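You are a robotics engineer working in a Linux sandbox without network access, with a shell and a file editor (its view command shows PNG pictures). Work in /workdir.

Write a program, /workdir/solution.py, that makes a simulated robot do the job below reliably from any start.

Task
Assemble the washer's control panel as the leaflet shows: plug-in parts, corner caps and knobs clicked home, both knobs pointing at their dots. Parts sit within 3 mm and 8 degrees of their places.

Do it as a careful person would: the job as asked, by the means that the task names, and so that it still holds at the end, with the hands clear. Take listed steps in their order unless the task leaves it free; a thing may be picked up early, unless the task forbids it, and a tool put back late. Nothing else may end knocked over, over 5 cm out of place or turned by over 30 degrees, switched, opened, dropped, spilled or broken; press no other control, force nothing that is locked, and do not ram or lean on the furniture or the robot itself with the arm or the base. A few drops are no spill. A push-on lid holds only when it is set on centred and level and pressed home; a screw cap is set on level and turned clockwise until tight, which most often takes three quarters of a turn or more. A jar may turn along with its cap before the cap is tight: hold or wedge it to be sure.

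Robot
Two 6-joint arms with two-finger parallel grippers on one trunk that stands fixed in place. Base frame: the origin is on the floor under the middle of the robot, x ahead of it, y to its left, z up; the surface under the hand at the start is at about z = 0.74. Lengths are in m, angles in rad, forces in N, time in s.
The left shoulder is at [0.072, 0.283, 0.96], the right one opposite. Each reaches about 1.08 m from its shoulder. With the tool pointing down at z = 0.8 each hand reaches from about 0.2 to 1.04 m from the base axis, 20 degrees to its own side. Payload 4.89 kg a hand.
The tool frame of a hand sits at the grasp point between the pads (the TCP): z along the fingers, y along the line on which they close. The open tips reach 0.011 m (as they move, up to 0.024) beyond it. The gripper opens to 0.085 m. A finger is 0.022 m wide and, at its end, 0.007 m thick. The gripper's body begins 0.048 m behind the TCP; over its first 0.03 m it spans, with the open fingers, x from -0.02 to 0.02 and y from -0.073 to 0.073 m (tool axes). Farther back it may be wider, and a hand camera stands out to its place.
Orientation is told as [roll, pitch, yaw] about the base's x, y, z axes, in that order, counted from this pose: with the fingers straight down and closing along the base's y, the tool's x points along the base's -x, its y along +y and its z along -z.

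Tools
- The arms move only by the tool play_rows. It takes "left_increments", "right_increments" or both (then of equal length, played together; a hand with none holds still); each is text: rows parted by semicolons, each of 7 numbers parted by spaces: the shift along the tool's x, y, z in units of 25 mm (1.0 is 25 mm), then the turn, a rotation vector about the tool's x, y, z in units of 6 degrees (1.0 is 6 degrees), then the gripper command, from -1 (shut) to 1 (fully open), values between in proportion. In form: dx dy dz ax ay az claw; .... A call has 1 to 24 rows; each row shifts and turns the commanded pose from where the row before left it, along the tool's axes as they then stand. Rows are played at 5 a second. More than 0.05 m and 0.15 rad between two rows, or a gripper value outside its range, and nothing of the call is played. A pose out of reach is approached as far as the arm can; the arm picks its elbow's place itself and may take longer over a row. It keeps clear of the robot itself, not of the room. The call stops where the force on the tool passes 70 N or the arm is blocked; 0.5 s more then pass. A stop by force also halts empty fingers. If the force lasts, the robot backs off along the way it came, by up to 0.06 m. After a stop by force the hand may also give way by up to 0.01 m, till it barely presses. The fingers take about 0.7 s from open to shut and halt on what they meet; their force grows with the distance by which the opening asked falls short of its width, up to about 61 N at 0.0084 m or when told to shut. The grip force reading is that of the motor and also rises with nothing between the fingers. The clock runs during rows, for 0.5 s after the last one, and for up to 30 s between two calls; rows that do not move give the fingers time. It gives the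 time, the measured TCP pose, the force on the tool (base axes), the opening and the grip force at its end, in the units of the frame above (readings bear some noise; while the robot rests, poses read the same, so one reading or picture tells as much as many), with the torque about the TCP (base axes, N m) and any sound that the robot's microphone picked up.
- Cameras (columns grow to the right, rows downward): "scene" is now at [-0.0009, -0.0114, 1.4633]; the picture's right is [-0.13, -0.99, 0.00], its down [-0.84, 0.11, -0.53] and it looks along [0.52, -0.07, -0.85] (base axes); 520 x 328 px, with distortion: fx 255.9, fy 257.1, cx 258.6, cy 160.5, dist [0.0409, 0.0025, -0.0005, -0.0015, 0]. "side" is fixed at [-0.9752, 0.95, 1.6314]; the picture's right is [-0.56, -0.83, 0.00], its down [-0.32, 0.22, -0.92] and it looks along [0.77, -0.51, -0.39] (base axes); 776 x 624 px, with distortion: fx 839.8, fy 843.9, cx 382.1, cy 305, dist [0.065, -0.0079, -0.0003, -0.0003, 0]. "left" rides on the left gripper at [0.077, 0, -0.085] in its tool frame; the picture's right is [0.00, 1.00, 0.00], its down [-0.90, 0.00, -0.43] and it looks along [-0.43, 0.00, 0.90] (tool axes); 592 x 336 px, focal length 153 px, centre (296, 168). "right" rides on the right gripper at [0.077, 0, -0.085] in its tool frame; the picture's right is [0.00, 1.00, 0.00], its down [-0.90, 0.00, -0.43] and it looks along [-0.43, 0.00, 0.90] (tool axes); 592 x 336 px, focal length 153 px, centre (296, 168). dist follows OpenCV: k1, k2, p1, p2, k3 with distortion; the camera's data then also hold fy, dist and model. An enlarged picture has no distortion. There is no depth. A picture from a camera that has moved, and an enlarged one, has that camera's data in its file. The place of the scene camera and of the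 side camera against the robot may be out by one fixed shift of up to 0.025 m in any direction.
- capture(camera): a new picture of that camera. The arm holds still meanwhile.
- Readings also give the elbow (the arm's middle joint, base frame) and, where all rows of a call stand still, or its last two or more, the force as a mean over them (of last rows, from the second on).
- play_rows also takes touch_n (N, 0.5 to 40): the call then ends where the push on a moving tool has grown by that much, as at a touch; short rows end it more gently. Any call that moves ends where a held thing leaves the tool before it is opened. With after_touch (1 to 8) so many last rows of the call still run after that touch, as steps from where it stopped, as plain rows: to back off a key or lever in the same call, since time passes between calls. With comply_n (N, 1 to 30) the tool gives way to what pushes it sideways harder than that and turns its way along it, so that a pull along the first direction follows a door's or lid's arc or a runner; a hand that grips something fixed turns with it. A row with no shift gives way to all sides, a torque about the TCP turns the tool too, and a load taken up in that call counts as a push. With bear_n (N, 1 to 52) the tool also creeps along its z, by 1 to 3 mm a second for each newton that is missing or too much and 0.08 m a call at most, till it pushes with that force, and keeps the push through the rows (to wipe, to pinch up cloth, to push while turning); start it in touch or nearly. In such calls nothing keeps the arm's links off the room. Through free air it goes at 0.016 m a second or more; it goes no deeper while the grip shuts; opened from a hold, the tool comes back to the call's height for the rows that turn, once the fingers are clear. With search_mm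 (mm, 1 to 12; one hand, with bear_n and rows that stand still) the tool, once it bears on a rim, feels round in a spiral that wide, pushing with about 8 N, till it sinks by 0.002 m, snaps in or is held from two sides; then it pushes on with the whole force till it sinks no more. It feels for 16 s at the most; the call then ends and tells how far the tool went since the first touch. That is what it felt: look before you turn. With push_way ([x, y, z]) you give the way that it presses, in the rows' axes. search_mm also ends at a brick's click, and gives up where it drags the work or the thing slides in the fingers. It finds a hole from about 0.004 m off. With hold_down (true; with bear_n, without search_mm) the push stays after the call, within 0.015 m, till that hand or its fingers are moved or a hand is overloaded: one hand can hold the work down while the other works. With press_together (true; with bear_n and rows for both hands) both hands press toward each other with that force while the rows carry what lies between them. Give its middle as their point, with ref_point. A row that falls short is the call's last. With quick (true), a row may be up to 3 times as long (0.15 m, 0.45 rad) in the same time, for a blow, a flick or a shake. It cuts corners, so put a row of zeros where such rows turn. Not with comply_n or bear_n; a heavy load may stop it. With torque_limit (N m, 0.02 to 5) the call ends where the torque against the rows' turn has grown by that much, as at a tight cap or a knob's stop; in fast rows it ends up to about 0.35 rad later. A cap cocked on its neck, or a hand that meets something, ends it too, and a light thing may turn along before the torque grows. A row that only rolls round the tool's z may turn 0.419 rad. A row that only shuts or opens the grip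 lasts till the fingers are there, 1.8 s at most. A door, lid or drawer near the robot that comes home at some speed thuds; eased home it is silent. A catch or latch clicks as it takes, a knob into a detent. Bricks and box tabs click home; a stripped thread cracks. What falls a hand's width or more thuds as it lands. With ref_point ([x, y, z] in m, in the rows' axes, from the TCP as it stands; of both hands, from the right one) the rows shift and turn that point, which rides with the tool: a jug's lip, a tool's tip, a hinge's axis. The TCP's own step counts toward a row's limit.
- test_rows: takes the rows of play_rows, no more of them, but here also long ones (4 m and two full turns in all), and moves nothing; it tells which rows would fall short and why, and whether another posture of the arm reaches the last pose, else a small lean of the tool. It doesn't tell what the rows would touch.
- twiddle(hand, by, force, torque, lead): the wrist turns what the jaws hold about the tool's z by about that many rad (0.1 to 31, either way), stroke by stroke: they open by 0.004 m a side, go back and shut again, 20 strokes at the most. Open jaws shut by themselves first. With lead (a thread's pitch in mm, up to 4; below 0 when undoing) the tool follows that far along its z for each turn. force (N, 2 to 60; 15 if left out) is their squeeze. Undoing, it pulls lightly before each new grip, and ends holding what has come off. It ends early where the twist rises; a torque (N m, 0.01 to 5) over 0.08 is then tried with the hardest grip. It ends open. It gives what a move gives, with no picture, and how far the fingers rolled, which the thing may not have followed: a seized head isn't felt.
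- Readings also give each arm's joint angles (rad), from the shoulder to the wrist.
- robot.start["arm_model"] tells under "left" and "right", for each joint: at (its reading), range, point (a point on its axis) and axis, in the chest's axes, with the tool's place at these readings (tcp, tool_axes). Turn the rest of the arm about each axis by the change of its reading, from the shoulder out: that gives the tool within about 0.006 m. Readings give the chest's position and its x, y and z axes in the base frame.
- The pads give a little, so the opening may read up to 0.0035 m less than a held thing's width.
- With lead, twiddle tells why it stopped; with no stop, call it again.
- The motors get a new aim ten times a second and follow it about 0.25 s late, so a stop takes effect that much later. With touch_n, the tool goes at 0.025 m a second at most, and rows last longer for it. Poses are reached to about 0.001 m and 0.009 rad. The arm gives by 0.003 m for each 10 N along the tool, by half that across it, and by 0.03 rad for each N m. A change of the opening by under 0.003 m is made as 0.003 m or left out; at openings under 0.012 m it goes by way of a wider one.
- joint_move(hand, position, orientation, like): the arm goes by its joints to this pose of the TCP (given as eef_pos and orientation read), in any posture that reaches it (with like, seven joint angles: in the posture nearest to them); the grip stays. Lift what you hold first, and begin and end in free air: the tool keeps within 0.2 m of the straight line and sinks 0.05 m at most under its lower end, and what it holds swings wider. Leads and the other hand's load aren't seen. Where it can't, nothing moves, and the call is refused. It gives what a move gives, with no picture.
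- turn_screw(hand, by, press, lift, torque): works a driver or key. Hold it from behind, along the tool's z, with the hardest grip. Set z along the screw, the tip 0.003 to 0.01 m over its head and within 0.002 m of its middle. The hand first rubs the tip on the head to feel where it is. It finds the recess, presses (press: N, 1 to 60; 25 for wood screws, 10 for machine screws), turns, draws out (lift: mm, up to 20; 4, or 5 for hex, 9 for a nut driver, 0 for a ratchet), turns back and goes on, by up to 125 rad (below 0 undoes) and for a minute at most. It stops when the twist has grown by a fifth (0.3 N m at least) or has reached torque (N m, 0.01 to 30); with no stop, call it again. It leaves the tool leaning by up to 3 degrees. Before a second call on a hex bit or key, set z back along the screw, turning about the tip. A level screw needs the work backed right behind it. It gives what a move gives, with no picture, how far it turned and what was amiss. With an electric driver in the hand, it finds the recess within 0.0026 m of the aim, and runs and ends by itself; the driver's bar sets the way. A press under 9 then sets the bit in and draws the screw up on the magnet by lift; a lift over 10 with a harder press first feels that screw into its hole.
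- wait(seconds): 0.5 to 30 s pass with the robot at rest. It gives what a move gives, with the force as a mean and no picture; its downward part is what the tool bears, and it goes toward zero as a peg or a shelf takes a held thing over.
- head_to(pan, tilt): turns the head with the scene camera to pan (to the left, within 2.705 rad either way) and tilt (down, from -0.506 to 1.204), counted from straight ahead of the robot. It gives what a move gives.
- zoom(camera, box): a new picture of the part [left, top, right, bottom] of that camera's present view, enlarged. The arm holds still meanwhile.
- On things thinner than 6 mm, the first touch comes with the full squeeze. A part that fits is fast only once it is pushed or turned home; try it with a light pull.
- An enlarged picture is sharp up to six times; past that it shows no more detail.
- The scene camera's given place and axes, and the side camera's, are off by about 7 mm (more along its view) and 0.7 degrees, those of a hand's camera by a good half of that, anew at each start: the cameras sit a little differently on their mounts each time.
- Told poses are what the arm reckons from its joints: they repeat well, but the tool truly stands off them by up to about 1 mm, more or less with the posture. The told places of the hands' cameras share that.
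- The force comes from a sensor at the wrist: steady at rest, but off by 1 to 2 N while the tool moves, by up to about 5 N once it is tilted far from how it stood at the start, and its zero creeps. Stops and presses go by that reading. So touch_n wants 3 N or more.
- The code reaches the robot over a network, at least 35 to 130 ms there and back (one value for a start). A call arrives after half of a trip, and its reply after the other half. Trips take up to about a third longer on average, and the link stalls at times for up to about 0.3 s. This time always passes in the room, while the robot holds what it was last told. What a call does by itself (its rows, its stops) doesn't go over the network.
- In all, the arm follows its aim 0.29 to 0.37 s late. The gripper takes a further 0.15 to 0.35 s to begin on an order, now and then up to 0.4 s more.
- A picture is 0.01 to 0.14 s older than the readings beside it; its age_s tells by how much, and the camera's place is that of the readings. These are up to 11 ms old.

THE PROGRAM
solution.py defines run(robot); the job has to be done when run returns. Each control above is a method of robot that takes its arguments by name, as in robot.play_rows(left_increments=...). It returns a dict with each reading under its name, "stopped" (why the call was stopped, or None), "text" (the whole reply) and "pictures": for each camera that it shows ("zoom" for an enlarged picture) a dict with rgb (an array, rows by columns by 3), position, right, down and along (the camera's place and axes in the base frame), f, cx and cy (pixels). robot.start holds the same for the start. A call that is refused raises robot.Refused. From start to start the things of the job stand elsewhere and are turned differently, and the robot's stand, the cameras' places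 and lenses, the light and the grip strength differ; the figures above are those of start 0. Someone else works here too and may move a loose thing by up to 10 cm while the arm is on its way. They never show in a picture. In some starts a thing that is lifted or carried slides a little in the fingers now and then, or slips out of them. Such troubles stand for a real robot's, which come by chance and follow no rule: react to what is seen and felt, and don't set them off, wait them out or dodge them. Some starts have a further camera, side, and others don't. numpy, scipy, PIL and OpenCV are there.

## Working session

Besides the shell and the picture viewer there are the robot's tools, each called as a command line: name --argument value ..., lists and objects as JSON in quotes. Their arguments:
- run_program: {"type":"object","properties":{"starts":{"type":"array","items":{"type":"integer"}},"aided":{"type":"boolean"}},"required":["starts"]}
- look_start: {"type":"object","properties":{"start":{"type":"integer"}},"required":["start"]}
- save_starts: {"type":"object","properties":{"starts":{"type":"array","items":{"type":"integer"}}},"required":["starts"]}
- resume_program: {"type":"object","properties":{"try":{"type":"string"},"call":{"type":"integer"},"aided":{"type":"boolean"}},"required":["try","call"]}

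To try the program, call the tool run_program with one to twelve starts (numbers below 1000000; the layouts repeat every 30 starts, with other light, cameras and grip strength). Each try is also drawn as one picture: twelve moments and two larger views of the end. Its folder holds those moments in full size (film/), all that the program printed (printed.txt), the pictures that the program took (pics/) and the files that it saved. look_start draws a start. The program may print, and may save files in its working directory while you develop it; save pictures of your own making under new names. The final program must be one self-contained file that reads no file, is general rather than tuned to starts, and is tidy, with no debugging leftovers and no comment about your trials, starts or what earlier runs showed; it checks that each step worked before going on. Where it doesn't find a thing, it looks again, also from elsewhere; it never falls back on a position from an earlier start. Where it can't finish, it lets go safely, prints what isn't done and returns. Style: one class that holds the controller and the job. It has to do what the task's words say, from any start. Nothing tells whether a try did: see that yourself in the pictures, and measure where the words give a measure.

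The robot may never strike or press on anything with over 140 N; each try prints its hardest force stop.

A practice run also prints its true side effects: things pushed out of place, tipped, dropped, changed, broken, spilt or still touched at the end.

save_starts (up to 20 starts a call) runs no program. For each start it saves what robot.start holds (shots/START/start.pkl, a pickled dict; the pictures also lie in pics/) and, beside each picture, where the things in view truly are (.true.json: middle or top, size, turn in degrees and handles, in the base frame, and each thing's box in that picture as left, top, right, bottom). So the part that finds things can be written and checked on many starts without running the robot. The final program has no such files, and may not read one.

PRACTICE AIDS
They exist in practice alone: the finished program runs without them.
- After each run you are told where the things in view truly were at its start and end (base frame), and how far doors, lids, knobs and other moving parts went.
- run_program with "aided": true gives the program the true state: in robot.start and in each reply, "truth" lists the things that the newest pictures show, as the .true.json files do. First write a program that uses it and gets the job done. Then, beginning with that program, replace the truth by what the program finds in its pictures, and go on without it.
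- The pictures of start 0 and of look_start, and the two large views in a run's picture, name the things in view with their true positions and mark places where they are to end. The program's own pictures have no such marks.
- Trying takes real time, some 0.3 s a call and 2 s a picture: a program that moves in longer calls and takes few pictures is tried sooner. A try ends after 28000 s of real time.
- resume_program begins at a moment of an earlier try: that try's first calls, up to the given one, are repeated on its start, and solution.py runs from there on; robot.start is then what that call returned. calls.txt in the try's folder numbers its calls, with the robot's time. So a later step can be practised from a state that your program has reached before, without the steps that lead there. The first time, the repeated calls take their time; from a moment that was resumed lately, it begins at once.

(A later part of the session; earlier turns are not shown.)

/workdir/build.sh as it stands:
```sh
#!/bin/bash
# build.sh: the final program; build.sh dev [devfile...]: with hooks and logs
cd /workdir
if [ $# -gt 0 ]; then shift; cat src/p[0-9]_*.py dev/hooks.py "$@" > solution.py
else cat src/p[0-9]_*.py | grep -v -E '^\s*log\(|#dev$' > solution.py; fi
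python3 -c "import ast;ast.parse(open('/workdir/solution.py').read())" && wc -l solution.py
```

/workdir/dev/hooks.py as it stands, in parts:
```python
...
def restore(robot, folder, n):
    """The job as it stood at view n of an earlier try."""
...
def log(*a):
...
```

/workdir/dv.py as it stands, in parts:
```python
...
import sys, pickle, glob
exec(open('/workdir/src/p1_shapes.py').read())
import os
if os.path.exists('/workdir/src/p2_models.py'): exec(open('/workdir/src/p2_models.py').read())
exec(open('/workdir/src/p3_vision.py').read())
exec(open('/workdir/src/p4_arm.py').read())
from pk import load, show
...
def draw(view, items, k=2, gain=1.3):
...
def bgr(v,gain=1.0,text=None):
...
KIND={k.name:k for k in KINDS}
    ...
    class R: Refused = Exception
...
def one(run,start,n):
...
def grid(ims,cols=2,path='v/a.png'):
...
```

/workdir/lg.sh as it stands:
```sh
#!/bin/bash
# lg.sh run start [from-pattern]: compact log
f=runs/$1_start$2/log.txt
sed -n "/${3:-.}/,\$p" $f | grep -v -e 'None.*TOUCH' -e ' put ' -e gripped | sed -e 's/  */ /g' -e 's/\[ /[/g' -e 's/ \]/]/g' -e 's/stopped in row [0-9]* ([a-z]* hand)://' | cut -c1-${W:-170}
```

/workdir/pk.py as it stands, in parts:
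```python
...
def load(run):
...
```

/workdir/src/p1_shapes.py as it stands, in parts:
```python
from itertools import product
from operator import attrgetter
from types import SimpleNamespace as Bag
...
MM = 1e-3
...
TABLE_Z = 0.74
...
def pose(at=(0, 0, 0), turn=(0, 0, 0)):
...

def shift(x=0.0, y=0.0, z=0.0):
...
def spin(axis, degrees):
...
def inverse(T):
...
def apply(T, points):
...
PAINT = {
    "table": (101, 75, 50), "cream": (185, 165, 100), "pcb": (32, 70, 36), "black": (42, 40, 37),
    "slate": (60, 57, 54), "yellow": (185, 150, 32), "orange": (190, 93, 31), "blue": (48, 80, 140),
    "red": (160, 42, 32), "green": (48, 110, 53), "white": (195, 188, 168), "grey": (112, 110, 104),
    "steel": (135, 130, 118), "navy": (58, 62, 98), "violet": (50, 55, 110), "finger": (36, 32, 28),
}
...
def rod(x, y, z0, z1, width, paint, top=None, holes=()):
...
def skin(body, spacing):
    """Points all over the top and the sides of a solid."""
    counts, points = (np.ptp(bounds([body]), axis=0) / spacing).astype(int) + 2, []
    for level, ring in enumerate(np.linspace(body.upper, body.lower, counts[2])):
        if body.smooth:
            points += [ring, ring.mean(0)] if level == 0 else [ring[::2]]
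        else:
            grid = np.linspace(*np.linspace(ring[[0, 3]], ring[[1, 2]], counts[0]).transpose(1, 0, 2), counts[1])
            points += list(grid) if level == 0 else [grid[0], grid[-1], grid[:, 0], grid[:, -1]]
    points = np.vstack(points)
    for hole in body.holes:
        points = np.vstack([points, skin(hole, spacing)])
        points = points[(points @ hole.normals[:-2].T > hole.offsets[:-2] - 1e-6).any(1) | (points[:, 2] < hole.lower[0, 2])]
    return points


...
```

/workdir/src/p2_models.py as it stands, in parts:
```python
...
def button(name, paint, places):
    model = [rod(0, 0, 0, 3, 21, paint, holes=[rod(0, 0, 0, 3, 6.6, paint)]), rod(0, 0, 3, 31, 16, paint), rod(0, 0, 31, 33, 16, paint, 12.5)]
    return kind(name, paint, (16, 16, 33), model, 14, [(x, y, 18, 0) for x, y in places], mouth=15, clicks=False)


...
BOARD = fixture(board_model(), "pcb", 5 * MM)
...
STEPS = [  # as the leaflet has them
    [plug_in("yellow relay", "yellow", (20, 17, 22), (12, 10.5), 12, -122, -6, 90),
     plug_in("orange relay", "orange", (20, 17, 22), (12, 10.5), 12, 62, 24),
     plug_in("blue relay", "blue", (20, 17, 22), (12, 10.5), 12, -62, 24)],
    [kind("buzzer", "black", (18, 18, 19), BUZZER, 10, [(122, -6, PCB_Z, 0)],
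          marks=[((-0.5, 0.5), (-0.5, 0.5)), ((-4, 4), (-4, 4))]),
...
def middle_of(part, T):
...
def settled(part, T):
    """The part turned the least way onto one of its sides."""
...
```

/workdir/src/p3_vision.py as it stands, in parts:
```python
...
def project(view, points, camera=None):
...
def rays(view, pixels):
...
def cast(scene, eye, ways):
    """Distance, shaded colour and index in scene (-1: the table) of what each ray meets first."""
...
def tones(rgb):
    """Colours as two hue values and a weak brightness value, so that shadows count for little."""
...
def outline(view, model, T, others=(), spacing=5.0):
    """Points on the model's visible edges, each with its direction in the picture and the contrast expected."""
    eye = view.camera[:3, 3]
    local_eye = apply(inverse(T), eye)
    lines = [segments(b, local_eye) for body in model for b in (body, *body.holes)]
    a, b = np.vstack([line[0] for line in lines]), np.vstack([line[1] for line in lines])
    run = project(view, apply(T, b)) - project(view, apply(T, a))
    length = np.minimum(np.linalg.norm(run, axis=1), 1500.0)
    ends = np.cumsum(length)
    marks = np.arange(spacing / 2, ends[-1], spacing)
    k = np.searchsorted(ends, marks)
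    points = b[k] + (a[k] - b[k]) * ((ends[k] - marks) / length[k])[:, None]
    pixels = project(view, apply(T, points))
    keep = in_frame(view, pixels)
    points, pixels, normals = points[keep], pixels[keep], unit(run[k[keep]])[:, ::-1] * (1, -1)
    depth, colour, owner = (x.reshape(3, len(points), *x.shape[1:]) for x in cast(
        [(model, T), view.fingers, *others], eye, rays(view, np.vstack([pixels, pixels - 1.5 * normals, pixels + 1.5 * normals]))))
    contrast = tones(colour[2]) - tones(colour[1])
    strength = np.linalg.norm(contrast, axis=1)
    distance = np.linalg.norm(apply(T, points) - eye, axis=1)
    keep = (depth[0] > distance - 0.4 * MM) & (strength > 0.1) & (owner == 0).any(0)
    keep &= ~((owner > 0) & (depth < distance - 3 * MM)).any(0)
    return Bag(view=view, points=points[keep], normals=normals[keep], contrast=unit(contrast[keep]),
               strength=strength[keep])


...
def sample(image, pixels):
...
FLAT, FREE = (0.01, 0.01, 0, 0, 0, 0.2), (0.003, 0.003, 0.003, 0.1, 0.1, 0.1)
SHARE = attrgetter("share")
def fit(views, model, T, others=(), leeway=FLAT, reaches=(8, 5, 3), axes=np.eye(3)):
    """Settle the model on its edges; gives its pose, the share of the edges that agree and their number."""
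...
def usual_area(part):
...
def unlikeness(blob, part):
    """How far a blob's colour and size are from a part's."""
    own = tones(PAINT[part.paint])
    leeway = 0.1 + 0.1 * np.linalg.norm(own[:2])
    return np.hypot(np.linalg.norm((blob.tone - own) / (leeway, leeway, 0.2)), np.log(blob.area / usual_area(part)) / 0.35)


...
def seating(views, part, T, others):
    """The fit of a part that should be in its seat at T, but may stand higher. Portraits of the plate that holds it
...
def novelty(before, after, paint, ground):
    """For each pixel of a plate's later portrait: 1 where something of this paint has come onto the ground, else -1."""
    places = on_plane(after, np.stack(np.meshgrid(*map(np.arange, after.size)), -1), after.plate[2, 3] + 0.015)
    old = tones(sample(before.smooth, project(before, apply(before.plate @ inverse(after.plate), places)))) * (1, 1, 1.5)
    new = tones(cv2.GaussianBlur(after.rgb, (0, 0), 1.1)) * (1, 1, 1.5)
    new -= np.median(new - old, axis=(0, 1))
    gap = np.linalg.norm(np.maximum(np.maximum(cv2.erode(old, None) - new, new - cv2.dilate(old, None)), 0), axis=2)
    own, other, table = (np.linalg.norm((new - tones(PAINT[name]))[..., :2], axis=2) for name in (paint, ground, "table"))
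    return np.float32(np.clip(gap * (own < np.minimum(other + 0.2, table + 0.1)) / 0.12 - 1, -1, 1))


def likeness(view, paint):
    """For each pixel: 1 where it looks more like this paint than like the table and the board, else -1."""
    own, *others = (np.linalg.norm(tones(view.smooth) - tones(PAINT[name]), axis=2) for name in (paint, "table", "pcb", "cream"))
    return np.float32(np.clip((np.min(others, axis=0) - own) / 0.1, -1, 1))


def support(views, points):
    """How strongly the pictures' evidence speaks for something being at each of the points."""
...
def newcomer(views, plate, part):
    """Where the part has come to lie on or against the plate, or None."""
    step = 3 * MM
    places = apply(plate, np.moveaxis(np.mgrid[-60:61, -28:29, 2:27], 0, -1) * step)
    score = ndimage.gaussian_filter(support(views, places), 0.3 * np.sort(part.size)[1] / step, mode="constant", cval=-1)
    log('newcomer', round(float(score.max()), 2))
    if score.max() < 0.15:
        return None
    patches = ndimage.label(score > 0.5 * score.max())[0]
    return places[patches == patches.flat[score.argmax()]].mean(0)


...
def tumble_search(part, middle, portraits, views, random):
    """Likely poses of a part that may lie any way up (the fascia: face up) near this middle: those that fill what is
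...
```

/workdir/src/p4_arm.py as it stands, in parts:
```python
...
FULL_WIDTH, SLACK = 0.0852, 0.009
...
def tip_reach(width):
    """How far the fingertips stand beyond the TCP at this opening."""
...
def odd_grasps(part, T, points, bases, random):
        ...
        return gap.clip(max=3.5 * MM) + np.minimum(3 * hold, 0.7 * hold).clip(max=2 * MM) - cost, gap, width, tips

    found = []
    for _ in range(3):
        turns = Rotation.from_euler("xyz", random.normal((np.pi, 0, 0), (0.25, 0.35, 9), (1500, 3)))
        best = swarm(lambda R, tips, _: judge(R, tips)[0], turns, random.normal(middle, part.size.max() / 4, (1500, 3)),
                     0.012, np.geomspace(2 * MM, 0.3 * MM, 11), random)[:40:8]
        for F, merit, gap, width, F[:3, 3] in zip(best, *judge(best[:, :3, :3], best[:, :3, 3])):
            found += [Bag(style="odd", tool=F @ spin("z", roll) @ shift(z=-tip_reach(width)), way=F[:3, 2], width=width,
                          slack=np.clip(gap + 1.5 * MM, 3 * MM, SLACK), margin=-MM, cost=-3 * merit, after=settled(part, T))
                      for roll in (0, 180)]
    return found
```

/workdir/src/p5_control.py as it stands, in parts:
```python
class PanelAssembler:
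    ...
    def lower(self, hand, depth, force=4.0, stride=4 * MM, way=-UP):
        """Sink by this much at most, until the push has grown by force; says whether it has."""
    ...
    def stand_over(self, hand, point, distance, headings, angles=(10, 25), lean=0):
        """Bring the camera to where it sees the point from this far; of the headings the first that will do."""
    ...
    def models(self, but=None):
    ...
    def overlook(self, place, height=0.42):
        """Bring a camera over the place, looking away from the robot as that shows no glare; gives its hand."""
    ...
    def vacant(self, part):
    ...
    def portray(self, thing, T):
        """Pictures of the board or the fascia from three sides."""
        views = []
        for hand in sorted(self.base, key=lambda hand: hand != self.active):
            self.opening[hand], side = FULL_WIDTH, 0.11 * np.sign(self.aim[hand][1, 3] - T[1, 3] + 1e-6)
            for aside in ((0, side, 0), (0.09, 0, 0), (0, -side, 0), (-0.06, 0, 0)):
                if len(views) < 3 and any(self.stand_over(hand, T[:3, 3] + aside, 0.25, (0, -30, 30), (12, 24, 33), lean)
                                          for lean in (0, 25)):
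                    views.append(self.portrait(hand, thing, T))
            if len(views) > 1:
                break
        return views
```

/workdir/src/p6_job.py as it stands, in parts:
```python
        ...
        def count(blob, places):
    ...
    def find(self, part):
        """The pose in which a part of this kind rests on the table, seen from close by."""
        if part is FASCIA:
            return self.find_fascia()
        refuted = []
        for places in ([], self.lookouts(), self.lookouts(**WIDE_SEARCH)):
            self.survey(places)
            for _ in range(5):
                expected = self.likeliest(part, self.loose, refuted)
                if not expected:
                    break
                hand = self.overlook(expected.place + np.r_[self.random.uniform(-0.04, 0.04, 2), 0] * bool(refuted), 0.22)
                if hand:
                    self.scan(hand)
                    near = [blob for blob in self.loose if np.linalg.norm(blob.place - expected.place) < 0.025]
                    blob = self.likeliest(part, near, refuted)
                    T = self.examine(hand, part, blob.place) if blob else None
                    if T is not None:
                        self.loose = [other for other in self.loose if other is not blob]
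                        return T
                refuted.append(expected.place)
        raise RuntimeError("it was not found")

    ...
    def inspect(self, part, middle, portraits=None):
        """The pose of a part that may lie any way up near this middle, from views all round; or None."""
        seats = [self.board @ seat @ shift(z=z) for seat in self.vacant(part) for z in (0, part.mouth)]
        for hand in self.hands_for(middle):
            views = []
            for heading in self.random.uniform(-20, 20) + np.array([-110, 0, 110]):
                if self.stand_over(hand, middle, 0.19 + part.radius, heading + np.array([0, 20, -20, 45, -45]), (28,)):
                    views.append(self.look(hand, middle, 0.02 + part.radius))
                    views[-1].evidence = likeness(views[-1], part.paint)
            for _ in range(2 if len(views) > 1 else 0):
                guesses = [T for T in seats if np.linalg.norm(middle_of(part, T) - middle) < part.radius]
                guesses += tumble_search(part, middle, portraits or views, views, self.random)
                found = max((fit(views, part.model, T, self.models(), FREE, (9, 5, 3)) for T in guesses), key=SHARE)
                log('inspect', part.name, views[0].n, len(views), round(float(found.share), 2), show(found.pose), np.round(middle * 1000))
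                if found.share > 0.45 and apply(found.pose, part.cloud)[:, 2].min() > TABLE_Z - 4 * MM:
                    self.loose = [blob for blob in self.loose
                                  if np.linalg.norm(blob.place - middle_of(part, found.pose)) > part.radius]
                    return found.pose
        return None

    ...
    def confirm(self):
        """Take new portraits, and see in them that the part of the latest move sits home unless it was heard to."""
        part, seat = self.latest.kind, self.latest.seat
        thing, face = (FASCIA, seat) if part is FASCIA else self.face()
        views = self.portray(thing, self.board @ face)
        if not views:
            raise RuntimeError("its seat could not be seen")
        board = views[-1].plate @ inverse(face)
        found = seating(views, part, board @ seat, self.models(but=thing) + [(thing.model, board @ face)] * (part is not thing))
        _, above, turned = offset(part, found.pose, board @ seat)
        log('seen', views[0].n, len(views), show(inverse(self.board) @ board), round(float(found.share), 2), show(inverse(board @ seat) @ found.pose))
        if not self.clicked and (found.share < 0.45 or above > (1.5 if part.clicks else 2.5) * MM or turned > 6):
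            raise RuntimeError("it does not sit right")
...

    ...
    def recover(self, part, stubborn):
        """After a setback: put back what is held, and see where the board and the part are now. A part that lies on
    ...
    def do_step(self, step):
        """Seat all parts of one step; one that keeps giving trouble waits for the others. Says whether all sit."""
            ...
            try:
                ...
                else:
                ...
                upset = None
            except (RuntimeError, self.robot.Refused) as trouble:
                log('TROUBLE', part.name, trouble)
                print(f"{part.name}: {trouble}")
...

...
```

```bash
cd /workdir && python3 - <<'E'
def sub(p, pairs):
    s=open(p).read()
    for a,b in pairs:
        assert s.count(a)==1,(p,a,s.count(a))
        s=s.replace(a,b)
    open(p,'w').write(s)
sub('src/p1_shapes.py',[
('from itertools import product\n','''"""Assembles the washer's control panel as the leaflet shows.

The board, the fascia and every part are described as a few simple solids. Fitting their edges to the pictures of the
hand cameras tells where they are. Each part is stood upright if need be, lined up over its seat by sight, pressed home
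by force and checked by its click or by sight, step by step in the leaflet's order. After a setback the robot looks
where things are now and goes on from there.
"""
from itertools import product
'''),
('''        points = points[(points @ hole.normals[:-2].T > hole.offsets[:-2] - 1e-6).any(1) | (points[:, 2] < hole.lower[0, 2])]
''','''        beside = (points @ hole.normals[:-2].T > hole.offsets[:-2] - 1e-6).any(1)
        points = points[beside | (points[:, 2] < hole.lower[0, 2])]
''')])
sub('src/p2_models.py',[
('''holes=[rod(0, 0, 0, 3, 6.6, paint)]), rod(0, 0, 3, 31, 16, paint), rod(0, 0, 31, 33, 16, paint, 12.5)]''',
'''holes=[rod(0, 0, 0, 3, 6.6, paint)]), rod(0, 0, 3, 31, 16, paint),
             rod(0, 0, 31, 33, 16, paint, 12.5)]''')])
sub('src/p3_vision.py',[
('''    depth, colour, owner = (x.reshape(3, len(points), *x.shape[1:]) for x in cast(
        [(model, T), view.fingers, *others], eye, rays(view, np.vstack([pixels, pixels - 1.5 * normals, pixels + 1.5 * normals]))))
''','''    ways = rays(view, np.vstack([pixels, pixels - 1.5 * normals, pixels + 1.5 * normals]))
    depth, colour, owner = (x.reshape(3, len(points), *x.shape[1:])
                            for x in cast([(model, T), view.fingers, *others], eye, ways))
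'''),
('''    return np.hypot(np.linalg.norm((blob.tone - own) / (leeway, leeway, 0.2)), np.log(blob.area / usual_area(part)) / 0.35)
''','''    colour = np.linalg.norm((blob.tone - own) / (leeway, leeway, 0.2))
    return np.hypot(colour, np.log(blob.area / usual_area(part)) / 0.35)
'''),
('''    old = tones(sample(before.smooth, project(before, apply(before.plate @ inverse(after.plate), places)))) * (1, 1, 1.5)
''','''    pixels = project(before, apply(before.plate @ inverse(after.plate), places))
    old = tones(sample(before.smooth, pixels)) * (1, 1, 1.5)
'''),
('''    own, other, table = (np.linalg.norm((new - tones(PAINT[name]))[..., :2], axis=2) for name in (paint, ground, "table"))
''','''    own, other, table = (np.linalg.norm((new - tones(PAINT[name]))[..., :2], axis=2)
                         for name in (paint, ground, "table"))
'''),
('''    own, *others = (np.linalg.norm(tones(view.smooth) - tones(PAINT[name]), axis=2) for name in (paint, "table", "pcb", "cream"))
''','''    own, *others = (np.linalg.norm(tones(view.smooth) - tones(PAINT[name]), axis=2)
                    for name in (paint, "table", "pcb", "cream"))
'''),
('''    score = ndimage.gaussian_filter(support(views, places), 0.3 * np.sort(part.size)[1] / step, mode="constant", cval=-1)
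''','''    blur = 0.3 * np.sort(part.size)[1] / step
    score = ndimage.gaussian_filter(support(views, places), blur, mode="constant", cval=-1)
''')])
sub('src/p4_arm.py',[
('''            found += [Bag(style="odd", tool=F @ spin("z", roll) @ shift(z=-tip_reach(width)), way=F[:3, 2], width=width,
                          slack=np.clip(gap + 1.5 * MM, 3 * MM, SLACK), margin=-MM, cost=-3 * merit, after=settled(part, T))
                      for roll in (0, 180)]
''','''            found += [Bag(style="odd", tool=F @ spin("z", roll) @ shift(z=-tip_reach(width)), way=F[:3, 2], width=width,
                          slack=np.clip(gap + 1.5 * MM, 3 * MM, SLACK), margin=-MM, cost=-3 * merit,
                          after=settled(part, T)) for roll in (0, 180)]
''')])
sub('src/p5_control.py',[
('''                if len(views) < 3 and any(self.stand_over(hand, T[:3, 3] + aside, 0.25, (0, -30, 30), (12, 24, 33), lean)
''','''                place = T[:3, 3] + aside
                if len(views) < 3 and any(self.stand_over(hand, place, 0.25, (0, -30, 30), (12, 24, 33), lean)
''')])
sub('src/p6_job.py',[
('''                hand = self.overlook(expected.place + np.r_[self.random.uniform(-0.04, 0.04, 2), 0] * bool(refuted), 0.22)
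''','''                aside = np.r_[self.random.uniform(-0.04, 0.04, 2), 0] * bool(refuted)
                hand = self.overlook(expected.place + aside, 0.22)
'''),
('''        found = seating(views, part, board @ seat, self.models(but=thing) + [(thing.model, board @ face)] * (part is not thing))
''','''        others = self.models(but=thing) + ([] if part is thing else [(thing.model, board @ face)])
        found = seating(views, part, board @ seat, others)
'''),
('''            except (RuntimeError, self.robot.Refused) as trouble:
                log('TROUBLE\'''','''            except (RuntimeError, ValueError, self.robot.Refused) as trouble:
                log('TROUBLE\''''),
('''            except (RuntimeError, self.robot.Refused) as trouble:
                log('STOP', trouble)''','''            except Exception as trouble:
                log('STOP', trouble, traceback.format_exc())''')])
E
./build.sh && awk 'length>120' solution.py; cat > lint.py <<'E'
import ast,collections
src=open('solution.py').read(); t=ast.parse(src)
names=collections.Counter(n.id for n in ast.walk(t) if isinstance(n,ast.Name) and isinstance(n.ctx,ast.Load))
attrs=collections.Counter(n.attr for n in ast.walk(t) if isinstance(n,ast.Attribute) and isinstance(n.ctx,ast.Load))
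for n in t.body:
    if isinstance(n,(ast.Import,ast.ImportFrom)):
        for a in n.names:
            if not names[a.asname or a.name]: print('unused import',a.name)
    if isinstance(n,ast.FunctionDef) and not names[n.name]: print('unused fn',n.name)
    if isinstance(n,ast.Assign):
        for x in ast.walk(n.targets[0]):
            if isinstance(x,ast.Name) and not names[x.id]: print('unused const',x.id)
    if isinstance(n,ast.ClassDef):
        for m in n.body:
            if isinstance(m,ast.FunctionDef) and not attrs[m.name]: print('unused method',m.name)
for f in ast.walk(t):
    if isinstance(f,ast.FunctionDef):
        st={n.id for n in ast.walk(f) if isinstance(n,ast.Name) and isinstance(n.ctx,ast.Store)}|{a.arg for a in f.args.args}
        ld={n.id for n in ast.walk(f) if isinstance(n,ast.Name) and isinstance(n.ctx,ast.Load)}
        if st-ld-{'_','self'}: print(f.name,st-ld)
kw={k.arg for n in ast.walk(t) if isinstance(n,ast.Call) and getattr(n.func,'id','')=='Bag' for k in n.keywords if k.arg}
print('unread fields',[k for k in kw if not attrs[k]])
E
python3 lint.py; grep -n '#' solution.py | grep -v '# ---'
```

```text
1685 solution.py
unused method __init__
unread fields []
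131:# Each thing's origin is the middle of its foot. The board's x runs along it, its y towards the display.
220:STEPS = [  # as the leaflet has them
879:        beyond, x, z = ((weight * value).sum(2) / weight.sum(2) for value in (beyond, x, z))  # at the two contacts
916:        self.offsets = {hand: [] for hand in self.base}  # of the cameras' told places against the arms' readings
917:        self.cruise = TABLE_Z + 0.27  # the height that all of a travelling hand stays above
918:        self.board = self.leaflet = self.fascia = None  # poses; the fascia's while it lies on the table
919:        self.seated, self.loose = [], []  # the parts in their seats, and the blobs on the table
920:        self.awkward = []  # where parts lay that no arm could take
921:        self.ground = None  # the outline round the things as they first lay, where the table is known to be
922:        self.portraits = {}  # pictures of the board and the fascia as they should be, by the plate's paint
924:        self.latest = self.haven = None  # the latest move, and the pose on the table to which its part may go back
```

```bash
cd /workdir && ./lg.sh 025 66 "DROP buzzer" | grep -E "DROP|newcomer|inspect|TROUBLE|PLAN" | cut -c1-220 | head -30; grep -h inspect runs/02[45]_start*/log.txt | awk '{for(i=1;i<=NF;i++) if($i ~ /^0\.[0-9]+$/){print $4,$i; break}}' | sort | awk '{a[$1]=a[$1]" "$2} END{for(k in a) print k,a[k]}'
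```

```text
 419.2 c256 DROP buzzer [617.1 -110.4 818.6] [0.2 -0.2 0.1] on board [10.3 40.8 78.6] [0.2 0. 88.8]
 420.3 c257 TROUBLE buzzer it slipped out of the fingers
 452.0 c274 newcomer 0.37
 471.7 c282 inspect buzzer 94 3 0.27 [607.7 -111. 761.9] [111.2 -101.9 0.2] [605. -114. 758.]
 471.7 c282 inspect buzzer 94 3 0.27 [607.7 -110.9 761.7] [141.6 -51.5 -14.7] [605. -114. 758.]
 504.6 c291 inspect buzzer 97 3 0.22 [610.2 -110.6 758.1] [35.8 170.4 -42.9] [605. -114. 758.]
 504.6 c291 inspect buzzer 97 3 0.26 [608.9 -110.8 758.8] [82.3 -141.4 31.5] [605. -114. 758.]
 529.4 c298 newcomer -0.04
 673.5 c383 TROUBLE buzzer it was not found
 693.0 c394 newcomer 0.37
 712.9 c402 inspect buzzer 146 3 0.24 [608.1 -119.8 746.] [-4.9 47.5 144.7] [606. -114. 758.]
 712.9 c402 inspect buzzer 146 3 0.15 [618.1 -114. 747.6] [-62.3 -65. 65.9] [606. -114. 758.]
 747.9 c411 inspect buzzer 149 3 0.23 [607.8 -111. 761.6] [-113.7 -129.3 44.5] [606. -114. 758.]
 747.9 c411 inspect buzzer 149 3 0.23 [607.6 -111.1 761.3] [109. -107.1 -2.9] [606. -114. 758.]
 772.9 c418 newcomer -0.04
 792.0 c425 inspect buzzer 155 3 0.27 [622.6 194.9 752.4] [-63.6 151.9 13.1] [623. 199. 752.]
 792.0 c425 inspect buzzer 155 3 0.25 [622.3 195. 752.6] [-162.2 38. -14.7] [623. 199. 752.]
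 821.9 c433 inspect buzzer 158 3 0.26 [622.8 194.8 753.] [-155.9 -78.8 -14.5] [623. 199. 752.]
 821.9 c433 inspect buzzer 158 3 0.25 [622.8 194.9 753.] [-168. -43.3 -12.9] [623. 199. 752.]
 847.9 c440 PLAN fuse tipping left [720.4 270. 745.5] [70.5 -67.3 -67.3] -> [689.4 249.5 740.] [0. 0. -57.4] score 16.7 w 22.0 +9.0
 869.8 c453 PLAN fuse plumb left [690.7 249.1 740.] [0. 0. 122.5] -> [574.5 -181.5 752.3] [0. 0. 91.4] score 7.6 w 22.0 +9.0
 918.6 c487 PLAN display tipping left [424.4 251.9 752.] [72.7 63.7 63.7] -> [579.8 129.9 740.] [-0. 0. 82.5] score 16.1 w 54.0 +9.0
 942.1 c499 PLAN display plumb left [581. 129.1 740.] [0. 0. 82.2] -> [603.7 -100.3 752.3] [0. 0. 91.3] score 13.9 w 24.0 +9.0
 962.5 c512 TROUBLE display the left arm did not get there (it fell short)
 962.5 c512 DROP display [604.9 -101.9 769.6] [-0.4 0.1 91.5] on board [1.6 29.1 29.6] [0.5 0.4 -179.8]
 964.2 c513 TROUBLE display it slipped out of the fingers
1001.7 c534 newcomer 0.82
1022.0 c543 inspect display 192 3 0.65 [588. -104. 770.7] [-86.7 -49.5 34.9] [576. -95. 774.]
1022.0 c543 PLAN display odd right [588. -104. 770.7] [-86.7 -49.5 34.9] -> [581.9 111. 752.] [-88.6 -18.6 18.6] score 33.2 w 31.5 +8.1
1076.0 c561 PLAN display tipping left [582.3 109.8 752.] [23.9 -114.3 -114.3] -> [576.1 124. 740.] [-0. 0. 53.6] score 8.2 w 54.0 +9.0
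orange  0.17 0.18 0.18 0.18 0.19 0.19 0.19 0.2 0.2 0.21 0.21 0.21 0.22 0.22 0.23 0.23 0.66 0.77 0.89
display  0.25 0.28 0.28 0.34 0.6 0.61 0.65 0.71 0.72 0.74 0.79 0.79 0.83 0.84 0.84 0.85 0.86
corner  0.05 0.11 0.12 0.14 0.16 0.17 0.18 0.18 0.18 0.18 0.19 0.23 0.58 0.63 0.68 0.7 0.71 0.73 0.79 0.83 0.86 0.88 0.9 0.91 0.92
red  0.84
fascia  0.19 0.3 0.41 0.45 0.48 0.75 0.76 0.77 0.78 0.78 0.8 0.81 0.82 0.82 0.83 0.85 0.86 0.88 0.95 0.95 0.96
yellow  0.84
white  0.58 0.6 0.72 0.76 0.78 0.79 0.84 0.85 0.88 0.88 0.9
knob  0.55 0.72 0.76 0.79 0.97
fuse  0.69 0.75 0.83 0.96 0.96
green  0.83
buzzer  0.15 0.19 0.2 0.21 0.21 0.22 0.23 0.23 0.23 0.23 0.24 0.24 0.25 0.25 0.25 0.25 0.26 0.26 0.26 0.27 0.27 0.27 0.28 0.29 0.72 0.77 0.83
blue  0.78 0.94
```

```bash
cd /workdir && cat > t20.py <<'E'
from dv import *
b=KIND['buzzer']
T=pose(np.array([607.7,-111,761.9])/1000,np.radians([111.2,-101.9,0.2]))
ims=[]
for n in (94,95,96):
    v=one('025',66,n)
    ims+= [bgr(v,1.8),draw(v,[(b.model,T,[(BOARD.model,v.board)])],1,1.8)]
grid(ims,2)
E
python3 t20.py
```

```text
(no output)
```

View /workdir/v/a.png

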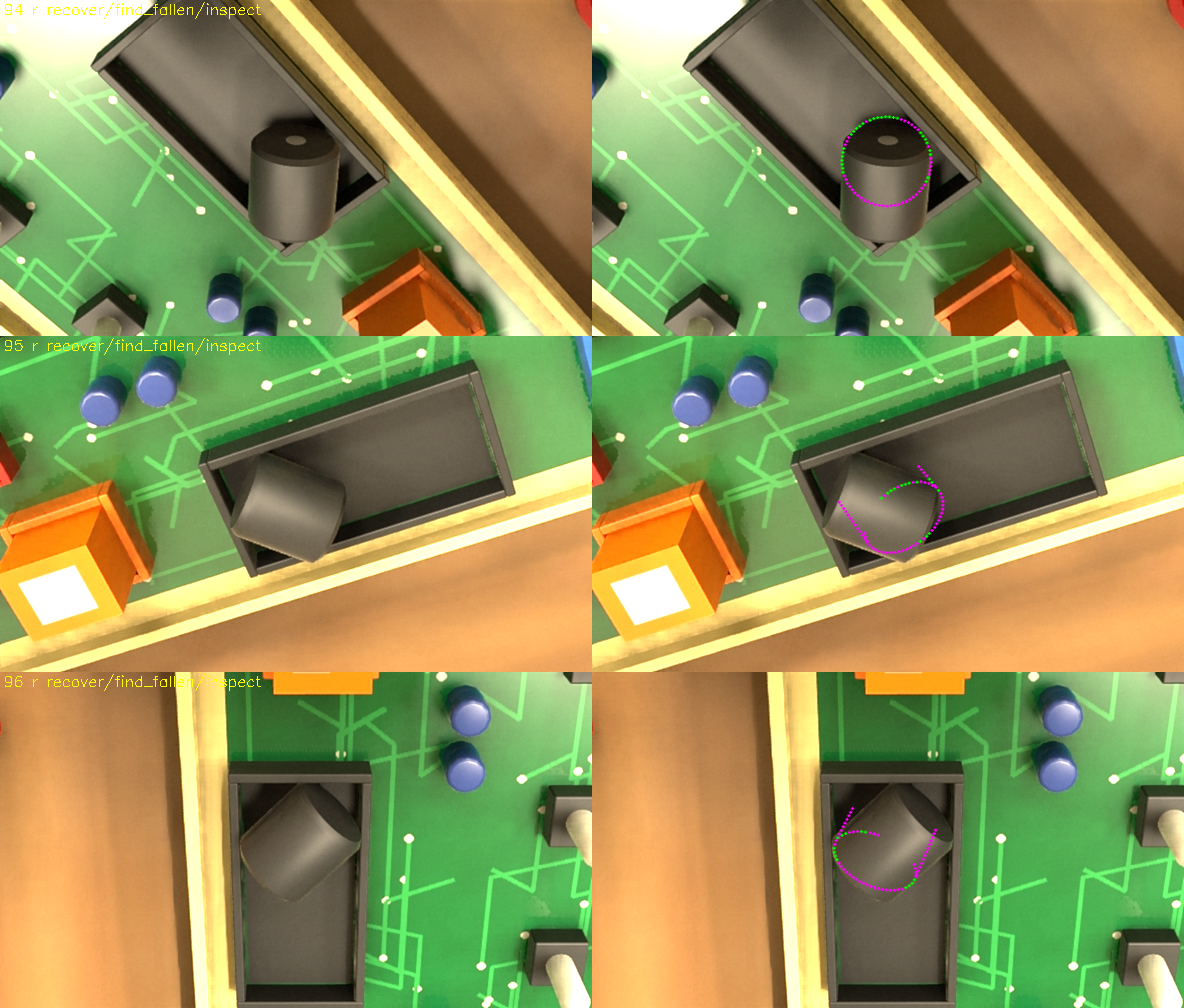

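```bash
cd /workdir && cat > t20.py <<'E'
from dv import *
import time
from multiprocessing import Pool
b=KIND['buzzer']
V=[one('025',66,n) for n in (94,95,96)]
others=[(BOARD.model,V[0].board)]+[(KIND[k].model,V[0].board@s) for k,s in V[0].seated]
mid=np.array([605,-114,758])/1000
def w(i):
    r=np.random.default_rng(i)
    T=pose(mid+r.normal(0,.002,3),Rotation.random(random_state=i).as_rotvec())@shift(z=-b.size[2]/2)
    t=time.time(); f=fit(V,b.model,T,others,FREE,(9,5,3))
    return f.share,f.count,f.pose,time.time()-t
with Pool(4) as P: R=P.map(w,range(300))
R.sort(key=lambda r:-r[0])
for r in R[:12]: print(round(r[0],2),r[1],np.round(middle_of(b,r[2])*1000,1),np.round(r[2][:3,2],2),round(r[3],2))
pickle.dump(R[0][2],open('/tmp/bz.pkl','wb'))
ims=[draw(v,[(b.model,R[0][2],others)],1,1.8) for v in V]
grid(ims,2)
E
time python3 t20.py
```

```text
0.46 247 [ 604.3 -114.9  760.2] [0.67 0.74 0.05] 0.06
0.42 268 [ 604.1 -115.   760.1] [-0.67 -0.74  0.01] 0.05
0.41 260 [ 603.8 -115.1  760.1] [-0.67 -0.74  0.04] 0.07
0.39 259 [ 603.9 -115.1  760. ] [-0.68 -0.74  0.02] 0.06
0.39 275 [ 604.  -115.1  760.2] [-0.68 -0.73  0.01] 0.05
0.29 241 [ 605.  -115.5  756.6] [ 0.66  0.49 -0.57] 0.06
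0.27 199 [ 605.7 -113.5  755.8] [-0.29 -0.36 -0.89] 0.06
0.27 250 [ 604.4 -114.1  758.5] [-0.71 -0.44 -0.55] 0.06
0.27 287 [ 604.8 -115.6  756.5] [0.41 0.67 0.63] 0.06
0.27 265 [ 605.6 -115.2  759.6] [0.48 0.82 0.3 ] 0.06
0.26 233 [ 605.1 -115.6  759. ] [ 0.68  0.05 -0.73] 0.05
0.25 153 [ 608.6 -116.9  752.9] [ 0.78  0.62 -0.08] 0.05
real	0m4.775s
user	0m9.111s
sys	0m0.099s
```

```bash
cd /workdir && python3 - <<'E'
def sub(p, pairs):
    s=open(p).read()
    for a,b in pairs:
        assert s.count(a)==1,(p,a,s.count(a))
        s=s.replace(a,b)
    open(p,'w').write(s)
sub('src/p6_job.py',[
('''        """The pose of a part that may lie any way up near this middle, from views all round; or None."""
        seats = [self.board @ seat @ shift(z=z) for seat in self.vacant(part) for z in (0, part.mouth)]
''','''        """The pose of a part that may lie any way up near this middle, from views all round; or None. Where portraits
        have shown that it is there, a blind search is the last resort, and then a poorer fit will do."""
        seats = [self.board @ seat @ shift(z=z) for seat in self.vacant(part) for z in (0, part.mouth)]
        seats = [T for T in seats if np.linalg.norm(middle_of(part, T) - middle) < part.radius]
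'''),
('''            for _ in range(2 if len(views) > 1 else 0):
                guesses = [T for T in seats if np.linalg.norm(middle_of(part, T) - middle) < part.radius]
                guesses += tumble_search(part, middle, portraits or views, views, self.random)
                found = max((fit(views, part.model, T, self.models(), FREE, (9, 5, 3)) for T in guesses), key=SHARE)
''','''            if len(views) < 2:
                continue
            for blind in (False, False, True) if portraits else (False, False):
                guesses = seats + (scatter(part, middle, self.random) if blind else
                                   tumble_search(part, middle, portraits or views, views, self.random))
                found = max((fit(views, part.model, T, self.models(), FREE, (9, 5, 3)) for T in guesses), key=SHARE)
'''),
('''                if found.share > 0.45 and apply(found.pose, part.cloud)[:, 2].min() > TABLE_Z - 4 * MM:
''','''                sunk = TABLE_Z - apply(found.pose, part.cloud)[:, 2].min()
                if found.share > (0.37 if blind else 0.45) and sunk < 4 * MM:
''')])
open('src/p3_vision.py','a').write('''

def scatter(part, middle, random):
    """Poses of a part near this middle, turned every way."""
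    turns = Rotation.from_quat(random.normal(size=(400, 4))).as_rotvec()
    return [pose(random.normal(middle, 2 * MM), turn) @ shift(z=-part.size[2] / 2) for turn in turns]
''')
E
cat dev/r6.py; tail -c 300 src/p3_vision.py; head -c 100 src/p4_arm.py; python3 - <<'E'
import pickle
for n in range(88,95):
    d=pickle.load(open('/workdir/runs/025_start66/v%03d.pkl'%n,'rb')); print(n,d['tag'],d['call'])
E
```

```text
def run(robot):
    job = restore(robot, '025_start64', 112)
    job.now = robot.start
    job.load = job.latest
    job.opening['left'] = 0.0
    T = pose((0.379, -0.01426, 0.79092)); T[:3, :3] = Rotation.from_euler('xyz', (-0.0006, 0.9578, -3.0199)).as_matrix()
    job.aim['left'] = T @ DOWN
    print(job.now['text'])
    print(job.lower('left', 0.08, 3.0))
    print(job.now['text'])
    print({k: v for k, v in job.now.items() if k not in ('pictures', 'text')})
entre) for flip in flips]


def scatter(part, middle, random):
    """Poses of a part near this middle, turned every way."""
    turns = Rotation.from_quat(random.normal(size=(400, 4))).as_rotvec()
    return [pose(random.normal(middle, 2 * MM), turn) @ shift(z=-part.size[2] / 2) for turn in turns]


# ---------------------------------------------------------------- the arms and the room they take88 advance/_pick2/pick 255
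89 do_step/recover/find_board 265
90 recover/survey/scan 267
91 recover/find_fallen/portrait 270
92 recover/find_fallen/portrait 272
93 recover/find_fallen/portrait 274
94 recover/find_fallen/inspect 278
```

```bash
cd /workdir && cat > dev/r8.py <<'E'

def run(robot):
    job = restore(robot, '025_start66', 89)
    job.recover(STEPS[1][0], False)
    print(job.do_step(STEPS[1][:1]))
E
./build.sh dev dev/r8.py
```

```text
1793 solution.py
```

resume_program --try "025_start66" --call 265

```text
start 66: the program ran to its end; ended at 599 s after 80 calls; force stops 0; side effects: none; picture: runs/028_start66/film.png
truly, at the start (base frame, m): control board middle [0.576, -0.103, 0.768], turned -89.0 degrees; power button middle [0.68, -0.131, 0.756], turned -58.0 degrees; programme button middle [0.685, -0.253, 0.756], turned 155.0 degrees; programme button middle [0.627, -0.364, 0.756], turned -77.0 degrees; programme button middle [0.549, -0.299, 0.756], turned -15.0 degrees; programme button middle [0.42, -0.331, 0.756], turned -93.0 degrees; start button middle [0.677, -0.21, 0.756], turned 22.0 degrees; panel fascia middle [0.445, -0.09, 0.75], turned -89.0 degrees; motor relay middle [0.692, 0.036, 0.748], turned 169.0 degrees; pump relay middle [0.563, 0.232, 0.748], turned -151.0 degrees; valve relay middle [0.622, 0.127, 0.748], turned 50.0 degrees; fuse carrier middle [0.709, 0.27, 0.745], turned -87.0 degrees; display module middle [0.439, 0.25, 0.752], turned 83.0 degrees; round buzzer middle [0.731, 0.193, 0.749], turned 54.0 degrees; corner cap middle [0.458, 0.09, 0.748], turned -114.0 degrees; corner cap middle [0.623, 0.196, 0.748], turned -128.0 degrees
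truly, at the end (base frame, m): control board middle [0.576, -0.1, 0.768], turned -89.0 degrees; power button middle [0.68, -0.131, 0.756], turned -58.0 degrees; programme button middle [0.685, -0.253, 0.756], turned 155.0 degrees; programme button middle [0.627, -0.364, 0.756], turned -77.0 degrees; programme button middle [0.549, -0.299, 0.756], turned -15.0 degrees; programme button middle [0.42, -0.331, 0.756], turned -93.0 degrees; start button middle [0.677, -0.21, 0.756], turned 22.0 degrees; panel fascia middle [0.445, -0.09, 0.75], turned -89.0 degrees; motor relay middle [0.598, -0.038, 0.763], turned -89.0 degrees; pump relay middle [0.601, -0.162, 0.763], turned -88.0 degrees; valve relay middle [0.566, 0.021, 0.763], turned 93.0 degrees; fuse carrier middle [0.709, 0.27, 0.745], turned -87.0 degrees; display module middle [0.439, 0.25, 0.752], turned 83.0 degrees; round buzzer middle [0.573, -0.223, 0.762], turned -51.0 degrees; corner cap middle [0.458, 0.09, 0.748], turned -114.0 degrees; corner cap middle [0.623, 0.196, 0.748], turned -128.0 degrees
True
```

```bash
cd /workdir && ./build.sh dev dev/drops.py
```

```text
1823 solution.py
```

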